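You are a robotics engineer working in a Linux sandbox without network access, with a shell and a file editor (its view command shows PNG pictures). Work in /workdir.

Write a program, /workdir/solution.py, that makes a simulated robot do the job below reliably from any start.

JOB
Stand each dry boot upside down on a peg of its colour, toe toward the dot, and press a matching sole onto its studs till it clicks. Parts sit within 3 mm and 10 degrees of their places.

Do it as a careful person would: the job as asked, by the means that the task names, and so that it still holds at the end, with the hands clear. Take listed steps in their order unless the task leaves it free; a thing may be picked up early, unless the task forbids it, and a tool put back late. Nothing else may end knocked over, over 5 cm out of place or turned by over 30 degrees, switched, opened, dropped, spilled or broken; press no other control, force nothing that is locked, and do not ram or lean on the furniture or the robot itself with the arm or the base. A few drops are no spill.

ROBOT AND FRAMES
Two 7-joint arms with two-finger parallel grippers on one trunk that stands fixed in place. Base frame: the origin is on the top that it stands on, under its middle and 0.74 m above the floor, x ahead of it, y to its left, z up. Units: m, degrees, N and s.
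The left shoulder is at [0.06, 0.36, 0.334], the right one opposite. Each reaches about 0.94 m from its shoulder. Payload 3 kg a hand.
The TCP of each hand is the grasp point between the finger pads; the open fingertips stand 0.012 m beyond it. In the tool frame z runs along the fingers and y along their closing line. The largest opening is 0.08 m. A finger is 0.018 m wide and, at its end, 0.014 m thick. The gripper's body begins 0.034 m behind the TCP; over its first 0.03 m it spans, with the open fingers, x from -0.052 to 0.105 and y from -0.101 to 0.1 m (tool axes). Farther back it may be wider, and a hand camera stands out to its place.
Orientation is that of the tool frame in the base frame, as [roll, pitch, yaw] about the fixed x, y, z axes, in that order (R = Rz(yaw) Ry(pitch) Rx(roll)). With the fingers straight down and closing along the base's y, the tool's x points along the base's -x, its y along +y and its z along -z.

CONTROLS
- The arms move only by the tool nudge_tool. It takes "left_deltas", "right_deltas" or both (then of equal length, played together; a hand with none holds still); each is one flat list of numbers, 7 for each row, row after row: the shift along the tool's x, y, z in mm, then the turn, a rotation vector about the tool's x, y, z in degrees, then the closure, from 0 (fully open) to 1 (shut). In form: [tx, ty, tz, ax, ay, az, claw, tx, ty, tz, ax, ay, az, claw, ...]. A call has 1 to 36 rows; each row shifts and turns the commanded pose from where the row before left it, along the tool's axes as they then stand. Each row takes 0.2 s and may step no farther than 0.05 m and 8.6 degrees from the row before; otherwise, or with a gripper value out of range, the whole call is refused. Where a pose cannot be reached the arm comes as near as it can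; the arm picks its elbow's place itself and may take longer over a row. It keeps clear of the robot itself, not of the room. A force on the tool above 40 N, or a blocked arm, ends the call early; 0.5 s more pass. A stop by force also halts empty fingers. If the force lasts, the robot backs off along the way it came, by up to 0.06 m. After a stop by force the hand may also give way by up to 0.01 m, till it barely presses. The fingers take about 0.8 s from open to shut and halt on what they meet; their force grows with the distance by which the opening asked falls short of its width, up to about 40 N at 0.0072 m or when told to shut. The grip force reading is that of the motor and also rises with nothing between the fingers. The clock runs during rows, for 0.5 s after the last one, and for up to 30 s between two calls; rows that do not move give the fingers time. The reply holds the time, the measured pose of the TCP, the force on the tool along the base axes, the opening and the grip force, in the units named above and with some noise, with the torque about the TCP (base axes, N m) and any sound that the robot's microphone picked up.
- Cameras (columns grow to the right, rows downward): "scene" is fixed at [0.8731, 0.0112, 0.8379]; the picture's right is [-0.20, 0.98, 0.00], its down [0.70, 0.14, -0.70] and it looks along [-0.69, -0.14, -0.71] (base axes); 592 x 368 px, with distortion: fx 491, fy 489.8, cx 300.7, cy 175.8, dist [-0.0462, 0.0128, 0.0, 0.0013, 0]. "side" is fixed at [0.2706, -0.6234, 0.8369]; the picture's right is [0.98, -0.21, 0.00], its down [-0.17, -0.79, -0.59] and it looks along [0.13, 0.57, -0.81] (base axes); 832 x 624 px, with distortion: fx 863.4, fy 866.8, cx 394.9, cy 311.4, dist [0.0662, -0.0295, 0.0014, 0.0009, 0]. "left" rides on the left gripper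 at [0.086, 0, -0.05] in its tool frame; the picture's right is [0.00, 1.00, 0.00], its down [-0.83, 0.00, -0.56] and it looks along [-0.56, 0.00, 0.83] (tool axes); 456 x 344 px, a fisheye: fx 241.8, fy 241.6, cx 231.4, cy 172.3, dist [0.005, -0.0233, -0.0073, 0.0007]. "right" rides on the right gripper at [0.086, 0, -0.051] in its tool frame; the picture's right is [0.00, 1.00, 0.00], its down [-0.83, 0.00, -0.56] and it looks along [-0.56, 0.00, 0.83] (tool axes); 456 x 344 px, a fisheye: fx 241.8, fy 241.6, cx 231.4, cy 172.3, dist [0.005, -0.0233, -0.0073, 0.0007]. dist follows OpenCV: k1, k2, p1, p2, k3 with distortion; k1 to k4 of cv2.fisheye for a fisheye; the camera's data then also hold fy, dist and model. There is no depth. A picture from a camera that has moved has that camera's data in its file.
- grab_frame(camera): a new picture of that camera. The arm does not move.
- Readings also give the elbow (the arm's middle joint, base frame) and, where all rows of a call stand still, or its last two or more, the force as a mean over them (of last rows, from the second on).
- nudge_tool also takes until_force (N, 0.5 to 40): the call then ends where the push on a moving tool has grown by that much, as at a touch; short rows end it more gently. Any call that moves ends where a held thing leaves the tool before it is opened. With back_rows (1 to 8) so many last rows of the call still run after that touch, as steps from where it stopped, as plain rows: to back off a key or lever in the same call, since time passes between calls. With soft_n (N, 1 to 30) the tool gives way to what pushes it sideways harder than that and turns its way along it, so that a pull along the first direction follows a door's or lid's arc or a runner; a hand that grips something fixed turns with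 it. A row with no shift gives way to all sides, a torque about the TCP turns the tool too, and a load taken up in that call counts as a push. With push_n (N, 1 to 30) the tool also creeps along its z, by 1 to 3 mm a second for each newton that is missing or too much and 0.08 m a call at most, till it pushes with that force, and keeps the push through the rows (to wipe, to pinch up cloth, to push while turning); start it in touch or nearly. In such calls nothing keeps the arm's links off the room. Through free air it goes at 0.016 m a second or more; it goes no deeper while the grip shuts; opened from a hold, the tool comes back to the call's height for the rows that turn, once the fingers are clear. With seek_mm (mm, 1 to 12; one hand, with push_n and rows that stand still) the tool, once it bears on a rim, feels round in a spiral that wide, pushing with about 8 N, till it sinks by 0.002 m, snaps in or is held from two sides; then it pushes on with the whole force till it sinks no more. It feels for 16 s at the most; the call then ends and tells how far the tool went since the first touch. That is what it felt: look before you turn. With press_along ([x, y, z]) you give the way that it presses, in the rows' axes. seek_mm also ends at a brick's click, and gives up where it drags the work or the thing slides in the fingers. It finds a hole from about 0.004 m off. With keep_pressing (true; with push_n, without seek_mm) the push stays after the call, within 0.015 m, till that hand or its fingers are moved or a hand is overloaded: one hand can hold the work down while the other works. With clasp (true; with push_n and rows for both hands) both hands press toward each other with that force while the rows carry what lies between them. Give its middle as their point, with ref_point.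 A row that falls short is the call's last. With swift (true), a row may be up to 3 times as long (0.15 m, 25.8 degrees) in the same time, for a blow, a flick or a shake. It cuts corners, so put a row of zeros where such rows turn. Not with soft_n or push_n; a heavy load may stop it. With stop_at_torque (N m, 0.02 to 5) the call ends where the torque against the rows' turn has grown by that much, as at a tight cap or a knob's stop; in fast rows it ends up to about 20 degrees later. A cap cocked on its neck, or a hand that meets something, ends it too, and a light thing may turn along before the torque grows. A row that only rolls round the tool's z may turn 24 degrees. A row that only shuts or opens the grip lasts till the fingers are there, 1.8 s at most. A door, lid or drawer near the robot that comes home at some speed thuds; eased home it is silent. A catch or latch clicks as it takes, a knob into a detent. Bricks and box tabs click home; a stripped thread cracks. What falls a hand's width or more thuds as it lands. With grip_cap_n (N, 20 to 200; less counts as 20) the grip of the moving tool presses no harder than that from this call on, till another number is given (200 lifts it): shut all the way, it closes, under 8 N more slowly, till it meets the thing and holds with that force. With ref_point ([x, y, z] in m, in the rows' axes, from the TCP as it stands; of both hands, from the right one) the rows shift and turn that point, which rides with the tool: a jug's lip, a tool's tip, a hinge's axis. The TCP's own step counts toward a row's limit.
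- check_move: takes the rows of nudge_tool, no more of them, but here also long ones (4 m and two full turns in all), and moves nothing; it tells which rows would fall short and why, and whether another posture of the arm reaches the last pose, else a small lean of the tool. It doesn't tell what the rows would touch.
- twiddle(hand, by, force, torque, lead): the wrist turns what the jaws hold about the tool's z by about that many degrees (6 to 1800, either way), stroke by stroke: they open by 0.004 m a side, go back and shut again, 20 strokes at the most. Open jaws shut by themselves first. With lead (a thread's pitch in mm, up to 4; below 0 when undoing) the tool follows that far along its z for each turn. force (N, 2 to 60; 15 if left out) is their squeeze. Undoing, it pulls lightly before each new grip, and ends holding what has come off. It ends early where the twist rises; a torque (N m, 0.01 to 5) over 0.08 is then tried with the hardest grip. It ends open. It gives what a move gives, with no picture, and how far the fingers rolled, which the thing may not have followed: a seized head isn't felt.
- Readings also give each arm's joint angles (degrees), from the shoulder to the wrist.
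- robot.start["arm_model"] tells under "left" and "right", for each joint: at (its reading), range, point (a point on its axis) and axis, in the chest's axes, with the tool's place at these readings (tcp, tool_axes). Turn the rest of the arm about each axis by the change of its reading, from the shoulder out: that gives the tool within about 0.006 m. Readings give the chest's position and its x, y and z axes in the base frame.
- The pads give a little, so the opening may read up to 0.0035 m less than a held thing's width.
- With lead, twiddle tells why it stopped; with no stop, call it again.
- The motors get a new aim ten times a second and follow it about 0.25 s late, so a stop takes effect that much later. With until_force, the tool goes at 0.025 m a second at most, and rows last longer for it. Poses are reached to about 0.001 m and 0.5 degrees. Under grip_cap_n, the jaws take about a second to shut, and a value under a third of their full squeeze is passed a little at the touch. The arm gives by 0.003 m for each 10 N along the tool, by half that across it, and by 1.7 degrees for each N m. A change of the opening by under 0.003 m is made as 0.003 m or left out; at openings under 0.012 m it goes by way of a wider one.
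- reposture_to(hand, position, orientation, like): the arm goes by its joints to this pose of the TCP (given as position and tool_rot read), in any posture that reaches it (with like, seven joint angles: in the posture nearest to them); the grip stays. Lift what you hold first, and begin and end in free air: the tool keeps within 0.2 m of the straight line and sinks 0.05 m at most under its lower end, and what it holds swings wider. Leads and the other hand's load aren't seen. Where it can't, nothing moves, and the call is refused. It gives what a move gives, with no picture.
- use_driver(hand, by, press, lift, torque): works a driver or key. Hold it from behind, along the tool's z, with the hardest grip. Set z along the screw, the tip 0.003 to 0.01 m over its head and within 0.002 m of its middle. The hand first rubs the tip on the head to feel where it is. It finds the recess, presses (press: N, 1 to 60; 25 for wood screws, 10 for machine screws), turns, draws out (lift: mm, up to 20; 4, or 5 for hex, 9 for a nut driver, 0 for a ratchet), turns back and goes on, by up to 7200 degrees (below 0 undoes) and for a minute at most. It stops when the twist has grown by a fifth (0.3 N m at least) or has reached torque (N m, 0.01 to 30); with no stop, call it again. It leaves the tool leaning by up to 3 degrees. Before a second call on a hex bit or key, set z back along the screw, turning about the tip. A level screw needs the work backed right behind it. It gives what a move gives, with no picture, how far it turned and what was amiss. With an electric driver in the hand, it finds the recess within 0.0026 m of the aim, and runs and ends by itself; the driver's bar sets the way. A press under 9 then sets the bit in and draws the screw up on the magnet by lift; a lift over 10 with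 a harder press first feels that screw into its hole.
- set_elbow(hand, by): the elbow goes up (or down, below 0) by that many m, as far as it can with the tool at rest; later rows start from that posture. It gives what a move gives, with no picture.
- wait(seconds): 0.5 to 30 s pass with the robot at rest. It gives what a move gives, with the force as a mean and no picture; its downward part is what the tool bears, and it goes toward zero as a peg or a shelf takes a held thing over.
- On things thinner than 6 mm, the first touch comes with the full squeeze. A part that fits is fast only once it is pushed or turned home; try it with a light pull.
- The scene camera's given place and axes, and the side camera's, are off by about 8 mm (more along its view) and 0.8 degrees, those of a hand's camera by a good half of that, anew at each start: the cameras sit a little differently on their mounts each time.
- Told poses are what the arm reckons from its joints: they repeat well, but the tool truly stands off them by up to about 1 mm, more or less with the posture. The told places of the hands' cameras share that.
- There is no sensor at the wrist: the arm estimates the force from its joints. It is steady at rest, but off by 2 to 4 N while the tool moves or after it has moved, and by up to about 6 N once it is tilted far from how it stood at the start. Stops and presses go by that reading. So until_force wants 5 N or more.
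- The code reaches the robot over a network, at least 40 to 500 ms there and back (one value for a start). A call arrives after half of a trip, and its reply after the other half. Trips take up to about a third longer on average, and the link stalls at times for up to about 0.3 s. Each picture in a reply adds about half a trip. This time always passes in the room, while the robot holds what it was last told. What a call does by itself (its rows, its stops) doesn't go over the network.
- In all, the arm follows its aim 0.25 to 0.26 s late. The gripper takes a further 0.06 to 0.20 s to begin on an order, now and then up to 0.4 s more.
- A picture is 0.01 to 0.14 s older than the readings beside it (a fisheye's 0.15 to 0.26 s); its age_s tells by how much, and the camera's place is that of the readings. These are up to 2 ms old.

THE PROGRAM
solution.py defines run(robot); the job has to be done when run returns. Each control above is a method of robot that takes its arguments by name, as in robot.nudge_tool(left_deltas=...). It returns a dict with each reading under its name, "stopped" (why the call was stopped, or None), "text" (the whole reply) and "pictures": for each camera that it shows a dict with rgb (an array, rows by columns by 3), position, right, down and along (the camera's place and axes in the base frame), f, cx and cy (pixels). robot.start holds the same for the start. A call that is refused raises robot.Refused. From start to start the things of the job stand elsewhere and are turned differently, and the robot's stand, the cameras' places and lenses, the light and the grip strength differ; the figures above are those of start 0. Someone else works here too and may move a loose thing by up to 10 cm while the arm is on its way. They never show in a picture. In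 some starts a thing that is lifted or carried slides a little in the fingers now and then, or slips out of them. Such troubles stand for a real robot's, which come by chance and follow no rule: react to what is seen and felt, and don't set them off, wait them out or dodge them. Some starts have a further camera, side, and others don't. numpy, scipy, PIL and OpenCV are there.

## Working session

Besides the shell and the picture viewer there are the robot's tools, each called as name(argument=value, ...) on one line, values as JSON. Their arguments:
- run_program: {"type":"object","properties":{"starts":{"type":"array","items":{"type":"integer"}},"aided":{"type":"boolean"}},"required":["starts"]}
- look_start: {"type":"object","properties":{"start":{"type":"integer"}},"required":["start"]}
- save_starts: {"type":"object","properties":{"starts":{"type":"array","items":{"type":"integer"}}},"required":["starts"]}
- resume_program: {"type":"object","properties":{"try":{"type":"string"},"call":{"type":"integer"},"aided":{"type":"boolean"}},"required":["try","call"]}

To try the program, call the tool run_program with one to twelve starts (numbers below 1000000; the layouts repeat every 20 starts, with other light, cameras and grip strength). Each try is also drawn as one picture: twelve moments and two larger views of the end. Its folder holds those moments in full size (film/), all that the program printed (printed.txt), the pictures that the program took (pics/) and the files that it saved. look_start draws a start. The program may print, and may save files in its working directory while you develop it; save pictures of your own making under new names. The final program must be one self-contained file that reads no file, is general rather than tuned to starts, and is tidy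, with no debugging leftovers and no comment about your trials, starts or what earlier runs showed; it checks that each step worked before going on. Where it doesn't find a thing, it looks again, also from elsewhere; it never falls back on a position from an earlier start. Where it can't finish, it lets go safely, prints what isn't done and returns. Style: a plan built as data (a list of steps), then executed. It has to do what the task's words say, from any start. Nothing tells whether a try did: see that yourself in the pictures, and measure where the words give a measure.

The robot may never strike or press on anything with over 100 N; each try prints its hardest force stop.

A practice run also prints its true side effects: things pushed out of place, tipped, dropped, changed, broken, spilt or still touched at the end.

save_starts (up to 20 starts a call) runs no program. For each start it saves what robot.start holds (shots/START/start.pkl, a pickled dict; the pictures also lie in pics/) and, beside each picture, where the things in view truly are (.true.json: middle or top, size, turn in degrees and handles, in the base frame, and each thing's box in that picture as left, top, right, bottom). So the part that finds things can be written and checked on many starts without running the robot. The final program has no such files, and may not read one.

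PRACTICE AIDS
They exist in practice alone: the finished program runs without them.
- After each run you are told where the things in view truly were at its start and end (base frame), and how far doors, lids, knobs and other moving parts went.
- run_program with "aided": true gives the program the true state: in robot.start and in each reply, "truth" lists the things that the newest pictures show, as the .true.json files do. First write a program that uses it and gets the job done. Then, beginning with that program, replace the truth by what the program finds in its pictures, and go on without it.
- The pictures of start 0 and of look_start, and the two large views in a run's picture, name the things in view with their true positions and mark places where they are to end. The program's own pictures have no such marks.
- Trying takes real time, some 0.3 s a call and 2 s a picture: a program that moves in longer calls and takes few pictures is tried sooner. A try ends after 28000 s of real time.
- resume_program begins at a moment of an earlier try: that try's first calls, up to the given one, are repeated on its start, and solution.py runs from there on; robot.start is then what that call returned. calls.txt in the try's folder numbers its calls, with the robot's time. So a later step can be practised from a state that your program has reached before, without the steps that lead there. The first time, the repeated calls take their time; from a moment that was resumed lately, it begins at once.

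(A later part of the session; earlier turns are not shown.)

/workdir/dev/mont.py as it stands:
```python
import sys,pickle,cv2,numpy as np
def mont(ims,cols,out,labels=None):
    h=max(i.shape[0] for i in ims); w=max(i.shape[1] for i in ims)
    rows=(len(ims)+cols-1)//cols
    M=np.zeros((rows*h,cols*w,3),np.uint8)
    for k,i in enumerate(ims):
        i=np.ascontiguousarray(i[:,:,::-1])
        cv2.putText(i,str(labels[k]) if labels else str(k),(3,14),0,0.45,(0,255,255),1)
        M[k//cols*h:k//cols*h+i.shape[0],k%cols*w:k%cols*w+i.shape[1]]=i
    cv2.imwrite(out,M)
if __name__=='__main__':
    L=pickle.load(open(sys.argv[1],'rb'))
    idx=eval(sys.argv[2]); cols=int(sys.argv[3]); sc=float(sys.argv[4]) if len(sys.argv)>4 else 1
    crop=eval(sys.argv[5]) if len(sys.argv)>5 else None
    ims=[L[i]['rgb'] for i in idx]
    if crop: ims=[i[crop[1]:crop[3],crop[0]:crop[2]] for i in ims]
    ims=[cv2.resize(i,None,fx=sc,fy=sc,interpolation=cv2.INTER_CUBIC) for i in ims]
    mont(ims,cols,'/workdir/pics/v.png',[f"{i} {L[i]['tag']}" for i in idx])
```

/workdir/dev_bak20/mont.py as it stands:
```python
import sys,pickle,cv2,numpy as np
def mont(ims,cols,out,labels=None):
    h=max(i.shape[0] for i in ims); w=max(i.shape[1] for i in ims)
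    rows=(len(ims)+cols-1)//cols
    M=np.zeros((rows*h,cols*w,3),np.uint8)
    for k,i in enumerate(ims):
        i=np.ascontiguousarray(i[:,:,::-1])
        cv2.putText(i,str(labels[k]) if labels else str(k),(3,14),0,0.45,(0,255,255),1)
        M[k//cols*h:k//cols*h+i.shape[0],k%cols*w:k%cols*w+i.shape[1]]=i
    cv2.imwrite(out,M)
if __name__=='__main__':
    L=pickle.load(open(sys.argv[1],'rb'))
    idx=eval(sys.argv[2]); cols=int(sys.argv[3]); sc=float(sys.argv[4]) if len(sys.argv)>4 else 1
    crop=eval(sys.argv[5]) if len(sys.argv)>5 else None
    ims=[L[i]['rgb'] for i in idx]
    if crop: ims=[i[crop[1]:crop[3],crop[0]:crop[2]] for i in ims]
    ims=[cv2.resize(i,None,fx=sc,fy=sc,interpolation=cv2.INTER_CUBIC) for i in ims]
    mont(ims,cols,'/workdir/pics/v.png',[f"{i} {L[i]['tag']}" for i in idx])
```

```bash
cd /workdir; ls runs | tail -15; grep -E "^[a-z]|   @|SEEK|BOOT PUSH|SLID|not at|plan black|bring out" runs/024_start1567/trace.txt | head -150; cat runs/024_start1567/printed.txt | tail -20
```

```text
023_start1374
023_start1396
023_start1417
024_start1500
024_start1521
024_start1542
024_start1567
024_start1589
024_start1610
024_start1632
024_start1653
024_start1675
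024_start1698
024_start1719
024_start1736
   @refused left [ -27   26   68  136   45   45 -191] [ 41   5  18 146  -2  29  61] [ 0.29  -0.034  0.142]
  592 73 bring out ('right', 250, 11, 0.02) None
  720 87 bring out ('right', 213, 19, 0.02) None
  804 95 SLID 0.91 [ 2.   0.1  0.2 -0.1  0.2 -0. ]
  845 99 plan black sole 0.89 [ 0.31  -0.167  0.013] [0. 0. 1.] None
  845 99 bring out ('right', 246, 11, 0.024) None
press a sole onto blue boot 1: the black sole does not lie as it did
  878 102 plan black sole 0.94 [ 0.123 -0.152  0.004] [0. 0. 1.] ('left', 231, 0, (False, 1))
  965 111 plan black sole 0.89 [ 0.31  -0.167  0.013] [0. 0. 1.] None
  965 111 bring out ('right', 246, 11, 0.024) None
press a sole onto blue boot 2: the black sole does not lie as it did
  1002 114 plan black sole 0.87 [ 0.31  -0.167  0.013] [0. 0. 1.] None
  1002 114 bring out ('right', 246, 11, 0.024) None
press a sole onto blue boot 2: the black sole does not lie as it did
  1039 117 plan black sole 0.9 [ 0.31  -0.167  0.013] [0. 0. 1.] None
  1039 117 bring out ('right', 246, 11, 0.024) None
press a sole onto blue boot 2: the black sole does not lie as it did
  1061 119 not at black sole [0.1   0.503 0.01 ] []
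  1073 121 plan black sole 0.86 [ 0.31  -0.167  0.013] [0. 0. 1.] None
  1073 121 bring out ('right', 242, 11, 0.024) None
press a sole onto blue boot 2: the black sole does not lie as it did
  1111 124 plan black sole 0.89 [ 0.31  -0.167  0.013] [0. 0. 1.] None
  1111 124 bring out ('right', 246, 11, 0.024) None
press a sole onto blue boot 2: the black sole does not lie as it did
  1160 130 plan black sole 0.85 [ 0.31  -0.167  0.013] [0. 0. 1.] None
  1160 130 bring out ('right', 246, 11, 0.024) None
press a sole onto blue boot 2: the black sole does not lie as it did
  1196 133 plan black sole 0.87 [ 0.31  -0.167  0.013] [0. 0. 1.] None
  1196 133 bring out ('right', 246, 11, 0.024) None
press a sole onto blue boot 2: the black sole does not lie as it did
  1234 136 plan black sole 0.9 [ 0.31  -0.167  0.013] [0. 0. 1.] None
  1234 136 bring out ('right', 246, 11, 0.024) None
press a sole onto blue boot 2: the black sole does not lie as it did
  1270 139 plan black sole 0.88 [ 0.31  -0.167  0.013] [0. 0. 1.] None
  1270 139 bring out ('right', 246, 11, 0.024) None
press a sole onto blue boot 2: the black sole does not lie as it did
  1308 142 plan black sole 0.89 [ 0.309 -0.167  0.013] [0. 0. 1.] None
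  1308 142 bring out ('right', 246, 11, 0.024) None
press a sole onto blue boot 2: the black sole does not lie as it did
not done: press a sole onto blue boot 2
times {'reposture_to': (215, 2.41), 'wait': (146, 1.06), 'grab_frame': (146, 0.88), 'nudge_tool': (174, 2.36)} cpu 166
```

```bash
cd /workdir/dev; wc -l p*.py; cat p10_job.py
```

```text
     7 p0_head.py
   563 p10_job.py
   105 p1_geom.py
   126 p2_arm.py
   155 p3_see.py
   158 p4_fit.py
   273 p5_room.py
   213 p6_hand.py
   139 p7_find.py
   135 p8_parts.py
   219 p9_grip.py
  2093 total
# ---------------------------------------------------------------- looking

# Viewpoints of the left hand, mirrored for the right: x, y, azimuth, elevation over the table;
# azimuth, elevation, distance round the block.
OVER_THE_TABLE = ((0.42, 0.25, 130, 70), (0.20, 0.25, 180, 50), (0.25, 0.04, 180, 60), (0.25, 0.0, 70, 65))
ALL_ROUND = ((180, 62, 0.2), (120, 86, 0.17), (70, 64, 0.18), (0, 88, 0.16), (0, 62, 0.19), (-60, 75, 0.17))
FROM_THE_FRONT = ((180, 58, 0.22), (140, 62, 0.22), (90, 80, 0.22))


def overview(cell):
    """Pictures of the whole table from both hands, each time from other places."""
    swing, views = (0, 40, -40)[cell.overviews % 3], []
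    cell.overviews += 1
    for hand in cell.hands:
        if not hand.part and hand.opening < 0.07:
            hand.open(WIDEST)
        for x, y, azimuth, elevation in OVER_THE_TABLE:
            target = np.array([x, y * hand.side, 0])
            views += hand.view([viewpoint(target, 0.34, (azimuth + swing + more) * -hand.side, elevation)
                                for more in (0, 25, -25, 50, -50)])
    return views


def block_views(hand, ways):
    middle = hand.cell.room.block[:3, 3]
    return [view for azimuth, elevation, distance in ways for view in hand.view(
        [viewpoint(middle, distance + back, (azimuth + more) * -hand.side, elevation)
         for back in (0, 0.05) for more in (0, 20, -20, 40, -40)])]


def set_up(cell):
    """Find the mat and the block, fit each camera's mount on the block's marks, and find the parts."""
    room = cell.room
    room.block = None
    views = overview(cell)
    for hand in cell.hands:
        balance(hand.camera, [view for view in views if view.camera is hand.camera])
    room.mat, guesses = find_mat(views), rough_blocks(views)
    room.block, blocks = guesses[0], []
    for hand in cell.hands[::-1]:
        close, fits = block_views(hand, ALL_ROUND), []
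        for guess in guesses:
            hand.camera.mount = hand.camera.told_mount
            block, shares = fit_marks(guess, close, camera=hand.camera)
            fits.append((shares.mean(), block, hand.camera.mount))
        share, block, hand.camera.mount = max(fits, key=lambda option: option[0])
        TRACE("cal", hand.name, len(close), round(share, 2), block[:3, 3] * 1000)
        if share < 0.6 or len(close) < 4:
            raise Trouble(f"the {hand.name} camera did not see the block's marks well")
        guesses, room.colours = [block], peg_colours(block, close)
        blocks.append(block)
        views += close
    room.block = frame(blocks[1][:3, :3], np.r_[(blocks[0][:2, 3] + blocks[1][:2, 3]) / 2, BLOCK_TOP])
    room.mat = find_mat(views)
    take_stock(room, views)


def track_block(room, views):
    """Follow the block by the marks that no part hides; tells how well each of them was seen."""
    block, shares = fit_marks(room.block, [view.without(room.at_pegs()) for view in views], yaw_spread=2.0)
    TRACE("marks", shares.round(2), (block[:3, 3] - room.block[:3, 3]) * 1000, round(heading(block[:3, 0]), 1))
    if shares.sum() > 0.8:
        room.move_block(block)
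    return shares


def measure(room, part, views):
    """Measure a part at its peg; tells how far (m, degrees) it is off its place."""
    place, peg, spread = room.place_for(part.kind, part.peg), room.peg(part.peg), (2, 2, 2, 4, 4, 6)
    pose, quality = fit(part.kind, place, spread, views)
    if quality < SURE:
        starts = [peg @ frame(turn(Z, yaw)) @ inverse(peg) @ place for yaw in (15, -15, 30, -30)]
        pose, quality = rather(best_of(fit(part.kind, start, spread, views) for start in starts), (pose, quality))
    TRACE("in place", part.kind.name, round(quality, 2), untwist(inverse(place) @ pose) * [1000, 1000, 1000, 57.3, 57.3, 57.3])
    if quality < 0.35:
        return math.inf, math.inf
    part.pose = pose
    return gap(place, pose)


def is_in_place(room, part, views):
    """Whether a part is at its place, allowing for the lean that a boot takes on its peg."""
    return np.all(np.less(measure(room, part, views), (0.005, 9) if part.kind.is_boot else (0.004, 8)))


def find_block_again(cell):
    """Search the table for the block, and count the boots that no longer stand well on it as loose."""
    room = cell.room
    views = overview(cell)
    guesses = sorted(rough_blocks(views), key=lambda guess: gap(guess, room.block)[1])
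    room.move_block(guesses[0])
    close = block_views(min(cell.hands, key=lambda hand: bool(hand.part)), FROM_THE_FRONT)
    block, shares = max((fit_marks(guess, close) for guess in guesses), key=lambda option: option[1].sum())
    TRACE("block again", shares, block[:3, 3] * 1000)
    if shares.sum() < 1.5:
        raise Moved("the block's marks were not seen")
    room.move_block(block)
    room.mat = find_mat(views + close)
    for part in room.tops():
        if part.kind.is_boot and not is_in_place(room, part, close):
            room.parts.remove(part)
    take_stock(room, views + close)


def inspect(cell, place):
    """Two close pictures of a place from different sides, by the hand that gets at it best."""
    def sight(pose):
        return unit(carry(pose, CAMERA_IN_TOOL) - place)

    poses = [viewpoint(place, distance, azimuth, elevation)
             for distance in (0.15, 0.2, 0.25) for elevation in (60, 78, 45, 100) for azimuth in range(0, 360, 30)]
    poses, views = [pose for pose in poses if cell.room.is_open(place, carry(pose, CAMERA_IN_TOOL))], []
    for _ in range(4):
        options = [(hand.best_view(poses, dislike=0.7), hand) for hand in cell.hands]
        options = [option for option in options if option[0]]
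        if not options:
            break
        (_, taken, _), hand = max(options, key=lambda option: option[0][0])
        if hand.opening < 0.02:
            hand.open(0.04)
        views += hand.view([taken])
        if len(nearest_views(views, cell.room, place)) > 1:
            break
        poses = [pose for pose in poses if sight(pose) @ sight(taken) < math.cos(math.radians(22))]
    return views


def locate(cell, kind):
    """A loose part of a kind, just seen from close by; those that were tried in vain come last."""
    room = cell.room

    def is_near(part, places, distance=NEAR):
        return sum(np.linalg.norm(part.middle - place) < distance for place in places)

    def promise(part):
        return part.quality - np.linalg.norm(part.middle - room.mat[:3, 3]) - 0.3 * is_near(part, cell.tried, 0.02)

    for search in range(4):
        if search:
            take_stock(room, overview(cell))
        visited, enough = [], (0.55 if kind.is_boot else 0.68) - 0.05 * search
        for _ in range(4):
            guess = max((part for part in room.loose(kind) if not is_near(part, visited)), key=promise, default=None)
            if guess is None:
                break
            visited.append(guess.middle)
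            take_stock(room, inspect(cell, guess.middle), guess)
            there = [part for part in room.loose(kind) if is_near(part, visited[-1:])]
            there.sort(key=lambda part: -part.quality)
            room.parts = [part for part in room.parts if part not in there[1:] or part.quality > enough]
            if there and there[0].quality > enough:
                cell.tried.append(there[0].middle)
                return there[0]
            TRACE("not at", kind.name, guess.middle, there and round(there[0].quality, 2))
    raise Missing(f"no loose {kind.name} was found")


# ---------------------------------------------------------------- taking up, handing over, putting down


def pick_up(pick, part):
    """Take a last look at a part, grip it and lift it."""
    hand, grip, kind = pick.hand, pick.grip, part.kind
    hand.other.park()
    hand.open(grip.width + 2 * PLAY)
    tool = part.pose @ grip.pose
    top = hand.planner().follow([above(tool)], pick.joints)
    views = hand.view([above(tool)], pick.joints) if top and np.abs(top[1][0] - pick.joints).max() < 60 else []
    hand.go(backed(tool, 0.04), pick.joints)
    views.append(hand.look())
    flat = not kind.is_boot and part.pose[2, 2] > 0.9999
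    spread = spread_at_rest(part.pose, 2, 0.7, 0.1 if flat else 2, 4)
    pose, quality = fit(kind, part.pose, spread, views)
    stays = gap(pose, fit(kind, pose, spread, views[-1:])[0])[0] < 0.002 and standing_out(kind, pose, views[-1:]) > 0.15
    TRACE("pick", len(views), round(quality, 2), round(standing_out(kind, pose, views[-1:]), 2), untwist(inverse(part.pose) @ pose) * [1000, 1000, 1000, 57.3, 57.3, 57.3])
    if quality < 0.4 or not stays or gap(pose, part.pose)[0] > 0.005:
        raise Trouble(f"the {kind.name} does not lie as it did")
    part.pose, tool = pose, pose @ grip.pose
    turned, better = (pose, 0) if kind.is_boot else fit(kind, likes(kind, pose)[3], spread, views)
    TRACE("turned", round(better, 2))
    if better > quality + 0.03:
        part.pose, grip = turned, grip._replace(pose=inverse(turned) @ tool)
    sunk = np.clip(0.0008 - hand.planner(skip=[part]).hand_clearance(tool), 0, 0.0015)
    hand.settle(backed(tool, 0.012), 0.001)
    hand.settle(shifted(tool, sunk * Z), 0.0005, 0.006)
    hand.take(part, grip)
    hand.move(shifted(hand.pose, 0.06 * Z), 0.012)
    check_hold(hand, hand.look())


def check_hold(hand, view):
    """See how the part lies in the fingers, and take note if it has slid; a part that has slid far is a trouble."""
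    kind, before = hand.part.kind, view.tool @ hand.hold
    across, closing = hand.hold[:2, :3] ** 2
    spread = np.r_[2 - 1.7 * closing, 1.5 + 4.5 * closing]
    pose, quality = fit(kind, before, spread, [view])
    TRACE("hold", hand.name, kind.name, round(quality, 2), untwist(inverse(before) @ pose) * [1000, 1000, 1000, 57.3, 57.3, 57.3])
    if quality > SURE and np.all(np.less(gap(before, pose), (0.0017, 3.5) if kind.is_boot else (0.0007, 1.2))):
        return
    if kind.is_boot:
        pose, quality = fit(kind, pose, spread, [view])
    else:
        pose, quality = fit(kind, before, np.r_[0.4 + 5 * across, spread[3:]], [view], 0.006)
    if quality < (SURE if kind.is_boot else 0.7):
        starts = [view.tool @ frame(turn(Y, tilt)) @ hand.hold for tilt in (0, 12, -12, 25, -25)]
        tilted = best_of(fit(kind, start, 2.5 * spread, [view], 0.007) for start in starts)[0]
        pose, quality = rather(fit(kind, tilted, spread, [view]), (pose, quality))
    TRACE("SLID", round(quality, 2), untwist(inverse(before) @ pose) * [1000, 1000, 1000, 57.3, 57.3, 57.3])
    if quality > LIKELY:
        hand.hold = inverse(view.tool) @ pose
    if quality < 0.4 or np.any(np.greater(gap(hand.hold, inverse(hand.grip.pose)), (0.0065, 12))):
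        raise Trouble(f"the {kind.name} has slid in the {hand.name} hand")


def hand_over(giver):
    """Pass the held part to the other hand, which takes it by its final grip."""
    taker, part = giver.other, giver.part
    kind, grip = part.kind, final_grip(part.kind)
    meeting = plan_meeting(giver, kind, giver.hold, giver.grip_width)
    if not meeting:
        raise Trouble("no place was found to hand the part over")
    pose, giver_joints, taker_joints = meeting
    giver.go(pose @ inverse(giver.hold), giver_joints)
    taker.open(grip.width + 3 * PLAY)
    check_hold(giver, giver.look())
    part.pose = giver.pose @ giver.hold
    views, planner = [], taker.planner()
    for tool in (above(part.pose @ grip.pose, 0.07), backed(part.pose @ grip.pose, 0.05)):
        reached = planner.follow([tool], taker_joints, pull=3)
        if reached:
            taker.go(tool, reached[1][0])
            views.append(taker.look())
    before = part.pose  # TRACE
    part.pose, quality = fit(kind, part.pose, (3, 3, 3, 5, 5, 5), views)
    TRACE("meet", len(views), round(quality, 2), untwist(inverse(before) @ part.pose) * [1000, 1000, 1000, 57.3, 57.3, 57.3], before[:3, 3])
    if quality < 0.38 or not reached:
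        raise Trouble(f"the {kind.name} was not seen well in the {giver.name} hand")
    taker.settle(backed(part.pose @ grip.pose, 0.02), 0.001)
    taker.settle(part.pose @ grip.pose, 0.0006, 0.006)
    taker.take(part, grip)
    giver.release()
    giver.move(backed(giver.pose, 0.06), 0.012)
    check_hold(taker, taker.look())


def put_down(hand, pegs=()):
    """Lay the held part on a free place of the mat; a place at which it touches too early counts as taken."""
    kind, tries = hand.part.kind, 3
    hand.other.park()
    while True:
        plans = (plan_put_down(hand, kind, hand.hold, hand.grip_width, pegs, lean) for lean in (0, 12, 25, 40))
        found = next(filter(None, plans), None)
        if not found:
            raise Trouble(f"no place was found for the {kind.name}")
        (tool, joints), tries = found, tries - 1
        hand.go(shifted(tool, 0.06 * Z), joints)
        lower(hand, tool)
        TRACE("put down", kind.name, tool[:3, 3], (hand.pose - tool)[:3, 3] * 1000)
        if hand.pose[2, 3] < tool[2, 3] + 0.005 or not tries:
            return let_go(hand)
        hand.move(shifted(tool, 0.06 * Z), 0.012)
        hand.cell.room.parts.append(Part(kind, tool @ hand.hold, 0))


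def lower(hand, tool):
    """Lower the hand to a pose, or till it touches."""
    if not hand.move(shifted(tool, 0.008 * Z), 0.005, until_force=8):
        hand.move(tool, 0.002, until_force=6)


def let_go(hand):
    hand.cell.room.parts.append(hand.release())
    hand.move(backed(hand.pose, 0.04), 0.012)


def draw_out(drag, part):
    """Press a fingertip on a sole and draw it along the table."""
    hand, rows = drag.hand, math.ceil(np.linalg.norm(drag.shift) / 0.004)
    pressing = dict(push_n=7, press_along=(-drag.tool[2, :3]).tolist())
    hand.other.park()
    hand.shut(200)
    hand.go(backed(drag.tool, 0.04), drag.joints)
    hand.settle(shifted(drag.tool, 0.008 * Z), 0.001, 0.006)
    if not hand.order(STILL, **pressing):
        hand.order([np.r_[1000 * drag.shift @ drag.tool[:3, :3] / rows, 0, 0, 0]] * rows, until_force=20, **pressing)
    part.pose = shifted(part.pose, (hand.pose - drag.tool)[:3, 3] * [1, 1, 0])
    hand.move(shifted(hand.pose, 0.04 * Z), 0.008)


def bring_out(cell, part, pegs):
    """Lay a part that lies awkwardly onto the mat, or first draw it out of a place too tight for a grip."""
    raised = (Part(part.kind, shifted(part.pose, lift * Z)) for lift in (0, 0.0008, 0.0015))
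    pick = next((pick for like in raised for pick in plan_picks(cell.hands, like, all_grips(part.kind), 3, part)
                 if plan_put_down(pick.hand, part.kind, inverse(pick.grip.pose), pick.grip.width)), None)
    drag = None if pick and pick.merit > FAIR_MERIT - 5 else plan_drag(cell, part, pick.merit + 8 if pick else 0)
    TRACE("bring out", pick and (pick.hand.name, round(pick.merit), round(pick.grip.cost), pick.grip.width), drag and (drag.hand.name, round(drag.merit), drag.shift))
    if drag:
        draw_out(drag, part)
    elif pick:
        pick_up(pick, part)
        put_down(pick.hand, pegs)
    else:
        raise Trouble(f"neither hand gets at the {part.kind.name}")


def fetch(cell, kind, pegs):
    """Get a loose part into a hand that can bring it to one of the pegs; returns that hand and peg."""
    if any(hand.part for hand in cell.hands):
        raise Trouble("a hand is not free")
    for least in [FAIR_MERIT] * 3 + [0] * 3:
        part = locate(cell, kind)
        plan = plan_fetch(cell, part, pegs, least)
        TRACE("plan", kind.name, round(part.quality, 2), part.middle, part.pose[2, :3], plan and (plan[0].hand.name, round(plan[0].merit), round(plan[0].grip.cost), plan[1:]))
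        if not plan:
            bring_out(cell, part, pegs)
            continue
        pick, handed, peg = plan
        hand = pick.hand.other if handed else pick.hand
        pick_up(pick, part)
        if handed:
            hand_over(pick.hand)
        if kind.is_boot or not handed and np.allclose(hand.grip.pose, final_grip(kind).pose):
            return hand, peg
        put_down(hand, pegs)
    raise Trouble(f"the {kind.name} could not be brought into a good grip")


# ---------------------------------------------------------------- the job's steps

STILL = [np.zeros(6)] * 8


def views_at_peg(hand, place, height):
    """Pictures from right over a peg and from the pose at which the held part hovers over its place."""
    hover = shifted(place, height * Z) @ inverse(hand.hold)
    reached = hand.planner_alone().follow([hover, shifted(hover, -0.01 * Z)], hand.joints, pull=0.05)
    if not reached:
        raise NoWay(f"the {hand.name} hand does not get to the peg")
    hand.other.park()
    views = hand.view([above(hover, 0), above(hover, 0.03)], reached[1][0])
    hand.go(hover, reached[1][0])
    views.append(hand.look())
    check_hold(hand, views[-1])
    return views


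def lower_onto_peg(hand, peg):
    """Lower the held boot over a peg; tells whether it went down to its seat."""
    room, kind = hand.cell.room, hand.part.kind
    views = views_at_peg(hand, room.place_for(kind, peg), 0.06)
    if track_block(room, views)[peg::4].sum() < 0.8:
        raise Moved("the block is not where it was")
    place = room.place_for(kind, peg)
    seat, entry = place @ inverse(hand.hold), PEG_TOP + kind.height - place[2, 3]
    hand.settle(shifted(seat, (entry + 0.005) * Z), 0.0004)
    hand.move(shifted(seat, -0.004 * Z), 0.002, until_force=6)
    TRACE("boot down", ((hand.pose[:3, 3] - seat[:3, 3]) * 1000), hand.reading("contact_force"))
    feeling = {}
    for _ in range(4):
        height = hand.pose[2, 3]
        if height > seat[2, 3] + 0.004:
            hand.order(STILL, push_n=8, **feeling)
            TRACE("BOOT PUSH", feeling, ((hand.pose[:3, 3] - seat[:3, 3]) * 1000), hand.reading("contact_force"))
            feeling = {"seek_mm": 4} if hand.pose[2, 3] > height - 0.002 and not feeling else {}
    if hand.pose[2, 3] < seat[2, 3] + 0.005:
        hand.move(shifted(hand.pose, 0.001 * Z))
        return True
    hand.move(shifted(hand.pose, 0.04 * Z), 0.006)
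    return False


def leave_peg(hand, peg):
    """Let go of a part that sits at its peg, draw the hand back, and tell whether the part is in its place."""
    room, part = hand.cell.room, hand.release(0.0035)
    part.peg = peg
    room.parts.append(part)
    hand.move(shifted(hand.pose, 0.045 * Z), 0.008)
    views = [hand.look()] + hand.view([above(hand.pose, 0.01)], hand.joints)
    track_block(room, views)
    return is_in_place(room, part, views)


def stand_boot(cell, colour, count):
    """See to it that so many boots of a colour stand on their pegs."""
    room, kind = cell.room, BOOT_FOR[colour]
    while len(room.mounted(kind)) < count:
        free = [peg for peg in range(4) if room.colours[peg] == colour and peg not in room.mounted(kind)]
        hand, peg = fetch(cell, kind, free)
        if not any(lower_onto_peg(hand, peg) for _ in range(3)):
            raise Trouble(f"the {kind.name} does not go onto its peg")
        if not leave_peg(hand, peg):
            raise Moved(f"the {kind.name} does not stand on its peg")


def find_studs(boot, view):
    """The middles of a standing boot's two studs, from a picture taken over them; None if they are not seen."""
    likeness, studs = 1 - view.likeness(boot.kind.colour), []
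    for x in boot.kind.joints:
        centre = carry(boot.pose, [x, 0, -STUD / 2])
        for reach in (0.002, 0.001):
            rim = view.on_level(view.disc_edges(likeness, centre, 0.002, reach), centre[2])
            if len(rim) < 14:
                return None
            circle = least_squares(lambda c: np.linalg.norm(1000 * (rim - centre)[:, :2] - c[:2], axis=1) - c[2],
                                   [0, 0, 2], loss="cauchy", f_scale=0.2).x
            centre = centre + np.r_[circle[:2], 0] / 1000
        studs.append(centre)
    TRACE("studs", *(carry(inverse(boot.pose), studs)[:, :2] * 1000))
    span = np.linalg.norm(studs[1] - studs[0]) - np.ptp(boot.kind.joints)
    return studs if abs(span) < 0.001 else None


def set_on_studs(hand, boot):
    """Set the held sole on a boot's studs and press; tells whether it clicked."""
    cell, room, kind = hand.cell, hand.cell.room, hand.part.kind
    place = room.place_for(kind, boot.peg)
    views = views_at_peg(hand, place, 0.035)
    track_block(room, views)
    if not is_in_place(room, boot, views):
        raise Moved(f"the {boot.kind.name} is not where it was")
    studs = find_studs(boot, views[0]) or carry(boot.pose, np.outer(boot.kind.joints, X) - STUD / 2 * Z)
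    rot = turn(Z, heading(studs[1] - studs[0]))
    middle = np.r_[np.mean(studs, 0)[:2], place[2, 3]]
    seat = frame(rot, middle - rot @ (kind.joints.mean() * X)) @ inverse(hand.hold)

    def on_top():
        return hand.pose[2, 3] > seat[2, 3] + 0.8 * STUD

    hand.settle(shifted(seat, (STUD + 0.008) * Z), 0.001)
    hand.settle(shifted(seat, (STUD + 0.002) * Z), 0.00025)
    cell.clicked = False
    hand.order(STILL, push_n=7)
    TRACE("touch", ((hand.pose[:3, 3] - seat[:3, 3]) * 1000), hand.reading("contact_force"))
    if on_top():
        hand.order(STILL, push_n=12, seek_mm=3)
        TRACE("SEEK", ((hand.pose[:3, 3] - seat[:3, 3]) * 1000), hand.reading("contact_force"))
    for force in (13, 19, 25, 30, 30):
        if cell.clicked or on_top():
            break
        hand.order(STILL, push_n=force)
    TRACE("push", force, cell.clicked, ((hand.pose[:3, 3] - seat[:3, 3]) * 1000), hand.reading("contact_force"))
    if not cell.clicked:
        hand.move(shifted(seat, 0.035 * Z), 0.005)
    return cell.clicked


def press_sole(cell, colour, count):
    """See to it that so many boots of a colour have their soles."""
    room, kind = cell.room, SOLE_FOR[colour]
    stand_boot(cell, colour, count)
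    while len(room.mounted(kind)) < count:
        boots = room.mounted(BOOT_FOR[colour])
        hand, peg = fetch(cell, kind, [peg for peg in boots if peg not in room.mounted(kind)])
        if not any(set_on_studs(hand, boots[peg]) for _ in range(3)):
            raise Trouble(f"the {kind.name} does not click onto its boot")
        hand.move(shifted(room.place_for(kind, peg), 0.0005 * Z) @ inverse(hand.hold), 0.002)
        leave_peg(hand, peg)


def set_right(cell, sole):
    """Grip a sole that sits askew with its boot, turn it to its place and press it down."""
    room, grip = cell.room, final_grip(sole.kind)
    boot = room.mounted(BOOT_FOR[room.colours[sole.peg]])[sole.peg]
    picks = plan_picks(cell.hands, sole, [grip], beside=boot)
    if not picks:
        raise Trouble(f"neither hand gets at the {sole.kind.name} on its boot")
    hand, tool = picks[0].hand, sole.pose @ grip.pose
    hand.other.park()
    hand.open(grip.width + 2 * PLAY)
    hand.go(backed(tool, 0.04), picks[0].joints)
    hand.settle(tool, 0.0005, 0.006)
    hand.take(sole, grip)
    seat = room.place_for(sole.kind, sole.peg) @ inverse(hand.hold)
    hand.move(shifted(seat, 0.001 * Z), 0.002, until_force=12)
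    hand.order(STILL, push_n=25)
    hand.move(shifted(seat, 0.0005 * Z), 0.002)
    boot.pose = room.place_for(boot.kind, boot.peg)
    leave_peg(hand, sole.peg)


def check_work(cell):
    """Look the finished boots over, and set right those that have been turned."""
    room = cell.room
    views = block_views(cell.hands[0], FROM_THE_FRONT)
    if len(views) < 2:
        views += block_views(cell.hands[1], FROM_THE_FRONT)
    if track_block(room, views).sum() < 0.8:
        raise Moved("the block is not where it was")
    off = [part for part in room.tops() if not is_in_place(room, part, views)]
    for part in off:
        if not part.kind.is_boot and measure(room, part, views)[0] < 0.012:
            set_right(cell, part)
    if off:
        raise Trouble("not in place: " + ", ".join(part.kind.name for part in off))


def clear_hands(cell):
    """Lay down what the hands hold, and bring both arms out of the way."""
    with contextlib.suppress(Trouble):
        recover(cell)
    for hand in cell.hands:
        if hand.part:
            lower(hand, shifted(hand.pose, -hand.part.kind.lowest(hand.pose @ hand.hold) * Z))
            let_go(hand)
    for hand in cell.hands:
        hand.park()


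def recover(cell, moved=False):
    """Draw the hands back from what they are near, find the block if it was moved, and lay down what they hold."""
    for hand in cell.hands:
        here, behind = hand.planner().hand_clearance(np.array([hand.pose, backed(hand.pose, 0.04)]))
        if here < min(0.015, behind):
            hand.move(backed(hand.pose, 0.04), 0.008)
    if moved:
        find_block_again(cell)
    for hand in cell.hands:
        if hand.part:
            put_down(hand)


Step = collections.namedtuple("Step", "name action arguments")

SET_UP = Step("find the block and the parts", set_up, ())
PLAN = [Step(f"stand {colour} boot {count} on its peg", stand_boot, (colour, count))
        for colour in ("pink", "blue") for count in (1, 2)]
PLAN += [Step(f"press a sole onto {colour} boot {count}", press_sole, (colour, count))
         for colour in ("pink", "blue") for count in (1, 2)]
PLAN += [Step("check the work", check_work, ()), Step("clear the hands", clear_hands, ())]
SETBACKS = Trouble, ValueError, cv2.error


def carry_out(cell, step):
    """Try a step a few times, making ready again after each trouble; tells whether it got done."""
    for hand in cell.hands:
        hand.shunned.clear()
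    for _ in range(5):
        try:
            step.action(cell, *step.arguments)
            return True
        except SETBACKS as trouble:
            print(f"{step.name}: {trouble}")
            if isinstance(trouble, Missing):
                break
            moved = isinstance(trouble, Moved)
        try:
            recover(cell, moved)
        except SETBACKS as trouble:
            print(f"while making ready again: {trouble}")
    return False


def run(robot):
    cell = Cell(robot)
    undone = [SET_UP] + PLAN
    if carry_out(cell, SET_UP):
        for _ in range(2):
            undone = [step for step in PLAN if not carry_out(cell, step)]
            if not undone:
                break
    print("not done: " + "; ".join(step.name for step in undone) if undone else "all done")
```

```bash
cd /workdir; sed -n '/^  845/,/^  1061/p' runs/024_start1567/trace.txt | cut -c1-220 | head -80; ls runs/024_start1567; cat dev/data.py; cat dev/t38.py
```

```text
  845 99 plan black sole 0.89 [ 0.31  -0.167  0.013] [0. 0. 1.] None
  845 99 bring out ('right', 246, 11, 0.024) None
  857 100 pick 1 0.72 0.09 [ 0.21  0.1   0.41  0.   -0.    0.18]
press a sole onto blue boot 1: the black sole does not lie as it did
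  878 102 plan black sole 0.94 [ 0.123 -0.152  0.004] [0. 0. 1.] ('left', 231, 0, (False, 1))
  896 104 pick 2 0.95 0.76 [ 0.05  0.32  0.25 -0.    0.01 -0.11]
  896 104 turned 0.55
  910 105 hold left black sole 0.94 [-0.03  0.11  0.13  0.01 -0.03 -0.37]
  924 107 hold left black sole 0.95 [-0.01  0.12  0.13 -0.1   0.13 -0.22]
  924 107 marks [0.2  0.   0.39 0.71 0.   0.   0.16 0.32] [0.125 0.213 0.103] -0.1
  924 107 in place blue boot 0.55 [ 2.2  0.3  1.2  0.4 -4.6  0.7]
  924 107 studs [-5.2  0.1] [16.8  0. ]
  935 107 touch [ 0.594 -0.707  0.537] [0.9, 1.6, 7.8]
  940 107 push 25 True [ 2.3 -1.4 -2.2] [0.6, 5.0, 19.4]
  951 109 marks [0.14 0.   0.36 0.8  0.04 0.   0.18 0.39] [-0.222 -0.396 -0.091] -0.1
  951 109 in place black sole 0.81 [ 1.5 -0.5 -0.  -0.9  3.3 -0.2]
  965 111 plan black sole 0.89 [ 0.31  -0.167  0.013] [0. 0. 1.] None
  965 111 bring out ('right', 246, 11, 0.024) None
  978 112 pick 1 0.71 0.12 [-0.33  0.22  0.24 -0.   -0.    0.2 ]
press a sole onto blue boot 2: the black sole does not lie as it did
  1002 114 plan black sole 0.87 [ 0.31  -0.167  0.013] [0. 0. 1.] None
  1002 114 bring out ('right', 246, 11, 0.024) None
  1015 115 pick 1 0.71 0.12 [ 0.46 -0.1   0.35  0.   -0.    0.29]
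press a sole onto blue boot 2: the black sole does not lie as it did
  1039 117 plan black sole 0.9 [ 0.31  -0.167  0.013] [0. 0. 1.] None
  1039 117 bring out ('right', 246, 11, 0.024) None
  1052 118 pick 1 0.72 0.11 [ 0.02  0.3   0.38  0.   -0.    0.12]
press a sole onto blue boot 2: the black sole does not lie as it did
  1061 119 not at black sole [0.1   0.503 0.01 ] []
calls.txt
film
film.png
log.pkl
pics
printed.txt
solution.py
trace.txt
import glob,os,sys
P="p1_geom p2_arm p3_see p4_fit p5_room p6_hand p7_find p8_parts p9_grip p10_job".split()
exec(''.join(open(f'/workdir/dev/{p}.py').read() for p in P if os.path.exists(f'/workdir/dev/{p}.py')))
import pickle,time
sys.path.insert(0,'/workdir/dev')
from mont import mont
np.set_printoptions(precision=4, suppress=True, linewidth=170)
def load(run):
    D=pickle.load(open(f'/workdir/runs/{run}/log.pkl','rb')); L=D['log']
    cell=Cell(type('R',(),{'start':D['start']})())
    truth={}
    for d in L:
        h=cell.hands[HANDS.index(d['cam'])]
        v=View(d,d[d['cam']+'_pose'],d[d['cam']+'_opening'],h.camera); v.tag=d['tag']; v.cam=d['cam']; v.d=d; d['view']=v
        for t in d['truth'] or []: truth[(t['name'],round(t['centre'][0],2),round(t['centre'][1],2))]=t
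    return cell,[d['view'] for d in L],list(truth.values())
def loadcal(n):
    cell,V,T=load(f'010_start{n}'); c=pickle.load(open('/workdir/dev/cal10.pkl','rb'))[n]
    for h,(m,w) in zip(cell.hands,c['cams']): h.camera.mount=m; h.camera.white=w
    cell.room.mat,cell.room.block,cell.room.colours=c['mat'],c['block'],c['col']
    return cell,V,T
KIND={k.colour:k for k in KINDS}
def draw(v,kind,pose,size=110,sc=2,edges=True):
    c=v.project(carry(pose,kind.middle))
    im=cv2.getRectSubPix(v.rgb,(size,size),tuple(map(float,c)))
    im=cv2.resize((255*(im/255)**0.8).astype(np.uint8),None,fx=sc,fy=sc,interpolation=cv2.INTER_CUBIC)
    f=lambda p:(p-c)*sc+size*sc/2-0.5
    for h in kind.hulls:
        cv2.polylines(im,[cv2.convexHull(np.round(16*f(v.project(carry(pose,h)))).astype(np.int32))],True,(255,255,0),1,cv2.LINE_AA,4)
    if edges:
        r,_=edge_rays(kind,pose,v,0.002); e=v.eye
        for p in f(v.project(e+r*0.1)).round().astype(int):
            if 0<=p[0]<size*sc and 0<=p[1]<size*sc: im[p[1],p[0]]=(255,0,0)
    return im

def TRACE(*a,**k): pass
def state(run,i):
    """cell as it stood at picture i of a run, and all views"""
    D=pickle.load(open(f'/workdir/runs/{run}/log.pkl','rb')); L=D['log']
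    cell=Cell(type('R',(),{'start':D['start']})()); d=L[i]; s=d['state']; room=cell.room
    room.block,room.mat,room.colours=s['block'],s['mat'],s['colours']
    for c,pose,peg,q in s['parts']:
        p=Part(KIND[c],pose,q); p.peg=peg; room.parts.append(p)
    cell.readings=dict(cell.readings)
    for h,(m,w),held in zip(cell.hands,s['cams'],s['held']):
        h.camera.mount,h.camera.white=m,w; P=d[h.name+'_pose']
        cell.readings.update({h.name+'_position':P[:3,3],h.name+'_tool_rot':Rotation.from_matrix(P[:3,:3]).as_euler('xyz',degrees=True),h.name+'_joint angles':d[h.name+'_q'],h.name+'_opening':d[h.name+'_opening']})
        if held: h.part=Part(KIND[held[0]],P@held[1]); h.hold=held[1]; h.grip_width=d[h.name+'_opening']
    V=[]
    for d in L:
        v=View(d,d[d['cam']+'_pose'],d[d['cam']+'_opening'],cell.hands[HANDS.index(d['cam'])].camera); v.d=d; V.append(v)
    return cell,V
exec(open('/workdir/dev/data.py').read())
def pick_up(pick,part): print('pick',pick.hand.name,round(pick.merit),pick.grip.width, round(1000*pick.hand.planner(hand_outline(pick.grip.width+2*PLAY),skip=[part]).hand_clearance(part.pose@pick.grip.pose),2))
def put_down(*a): pass
def draw_out(*a): print('drag')
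for i in (130,132,134):
    cell,V=state('023_start1261',i); t=time.time()
    bring_out(cell,cell.room.loose(BLACK)[0],[0]); print(round(time.time()-t,1))
```

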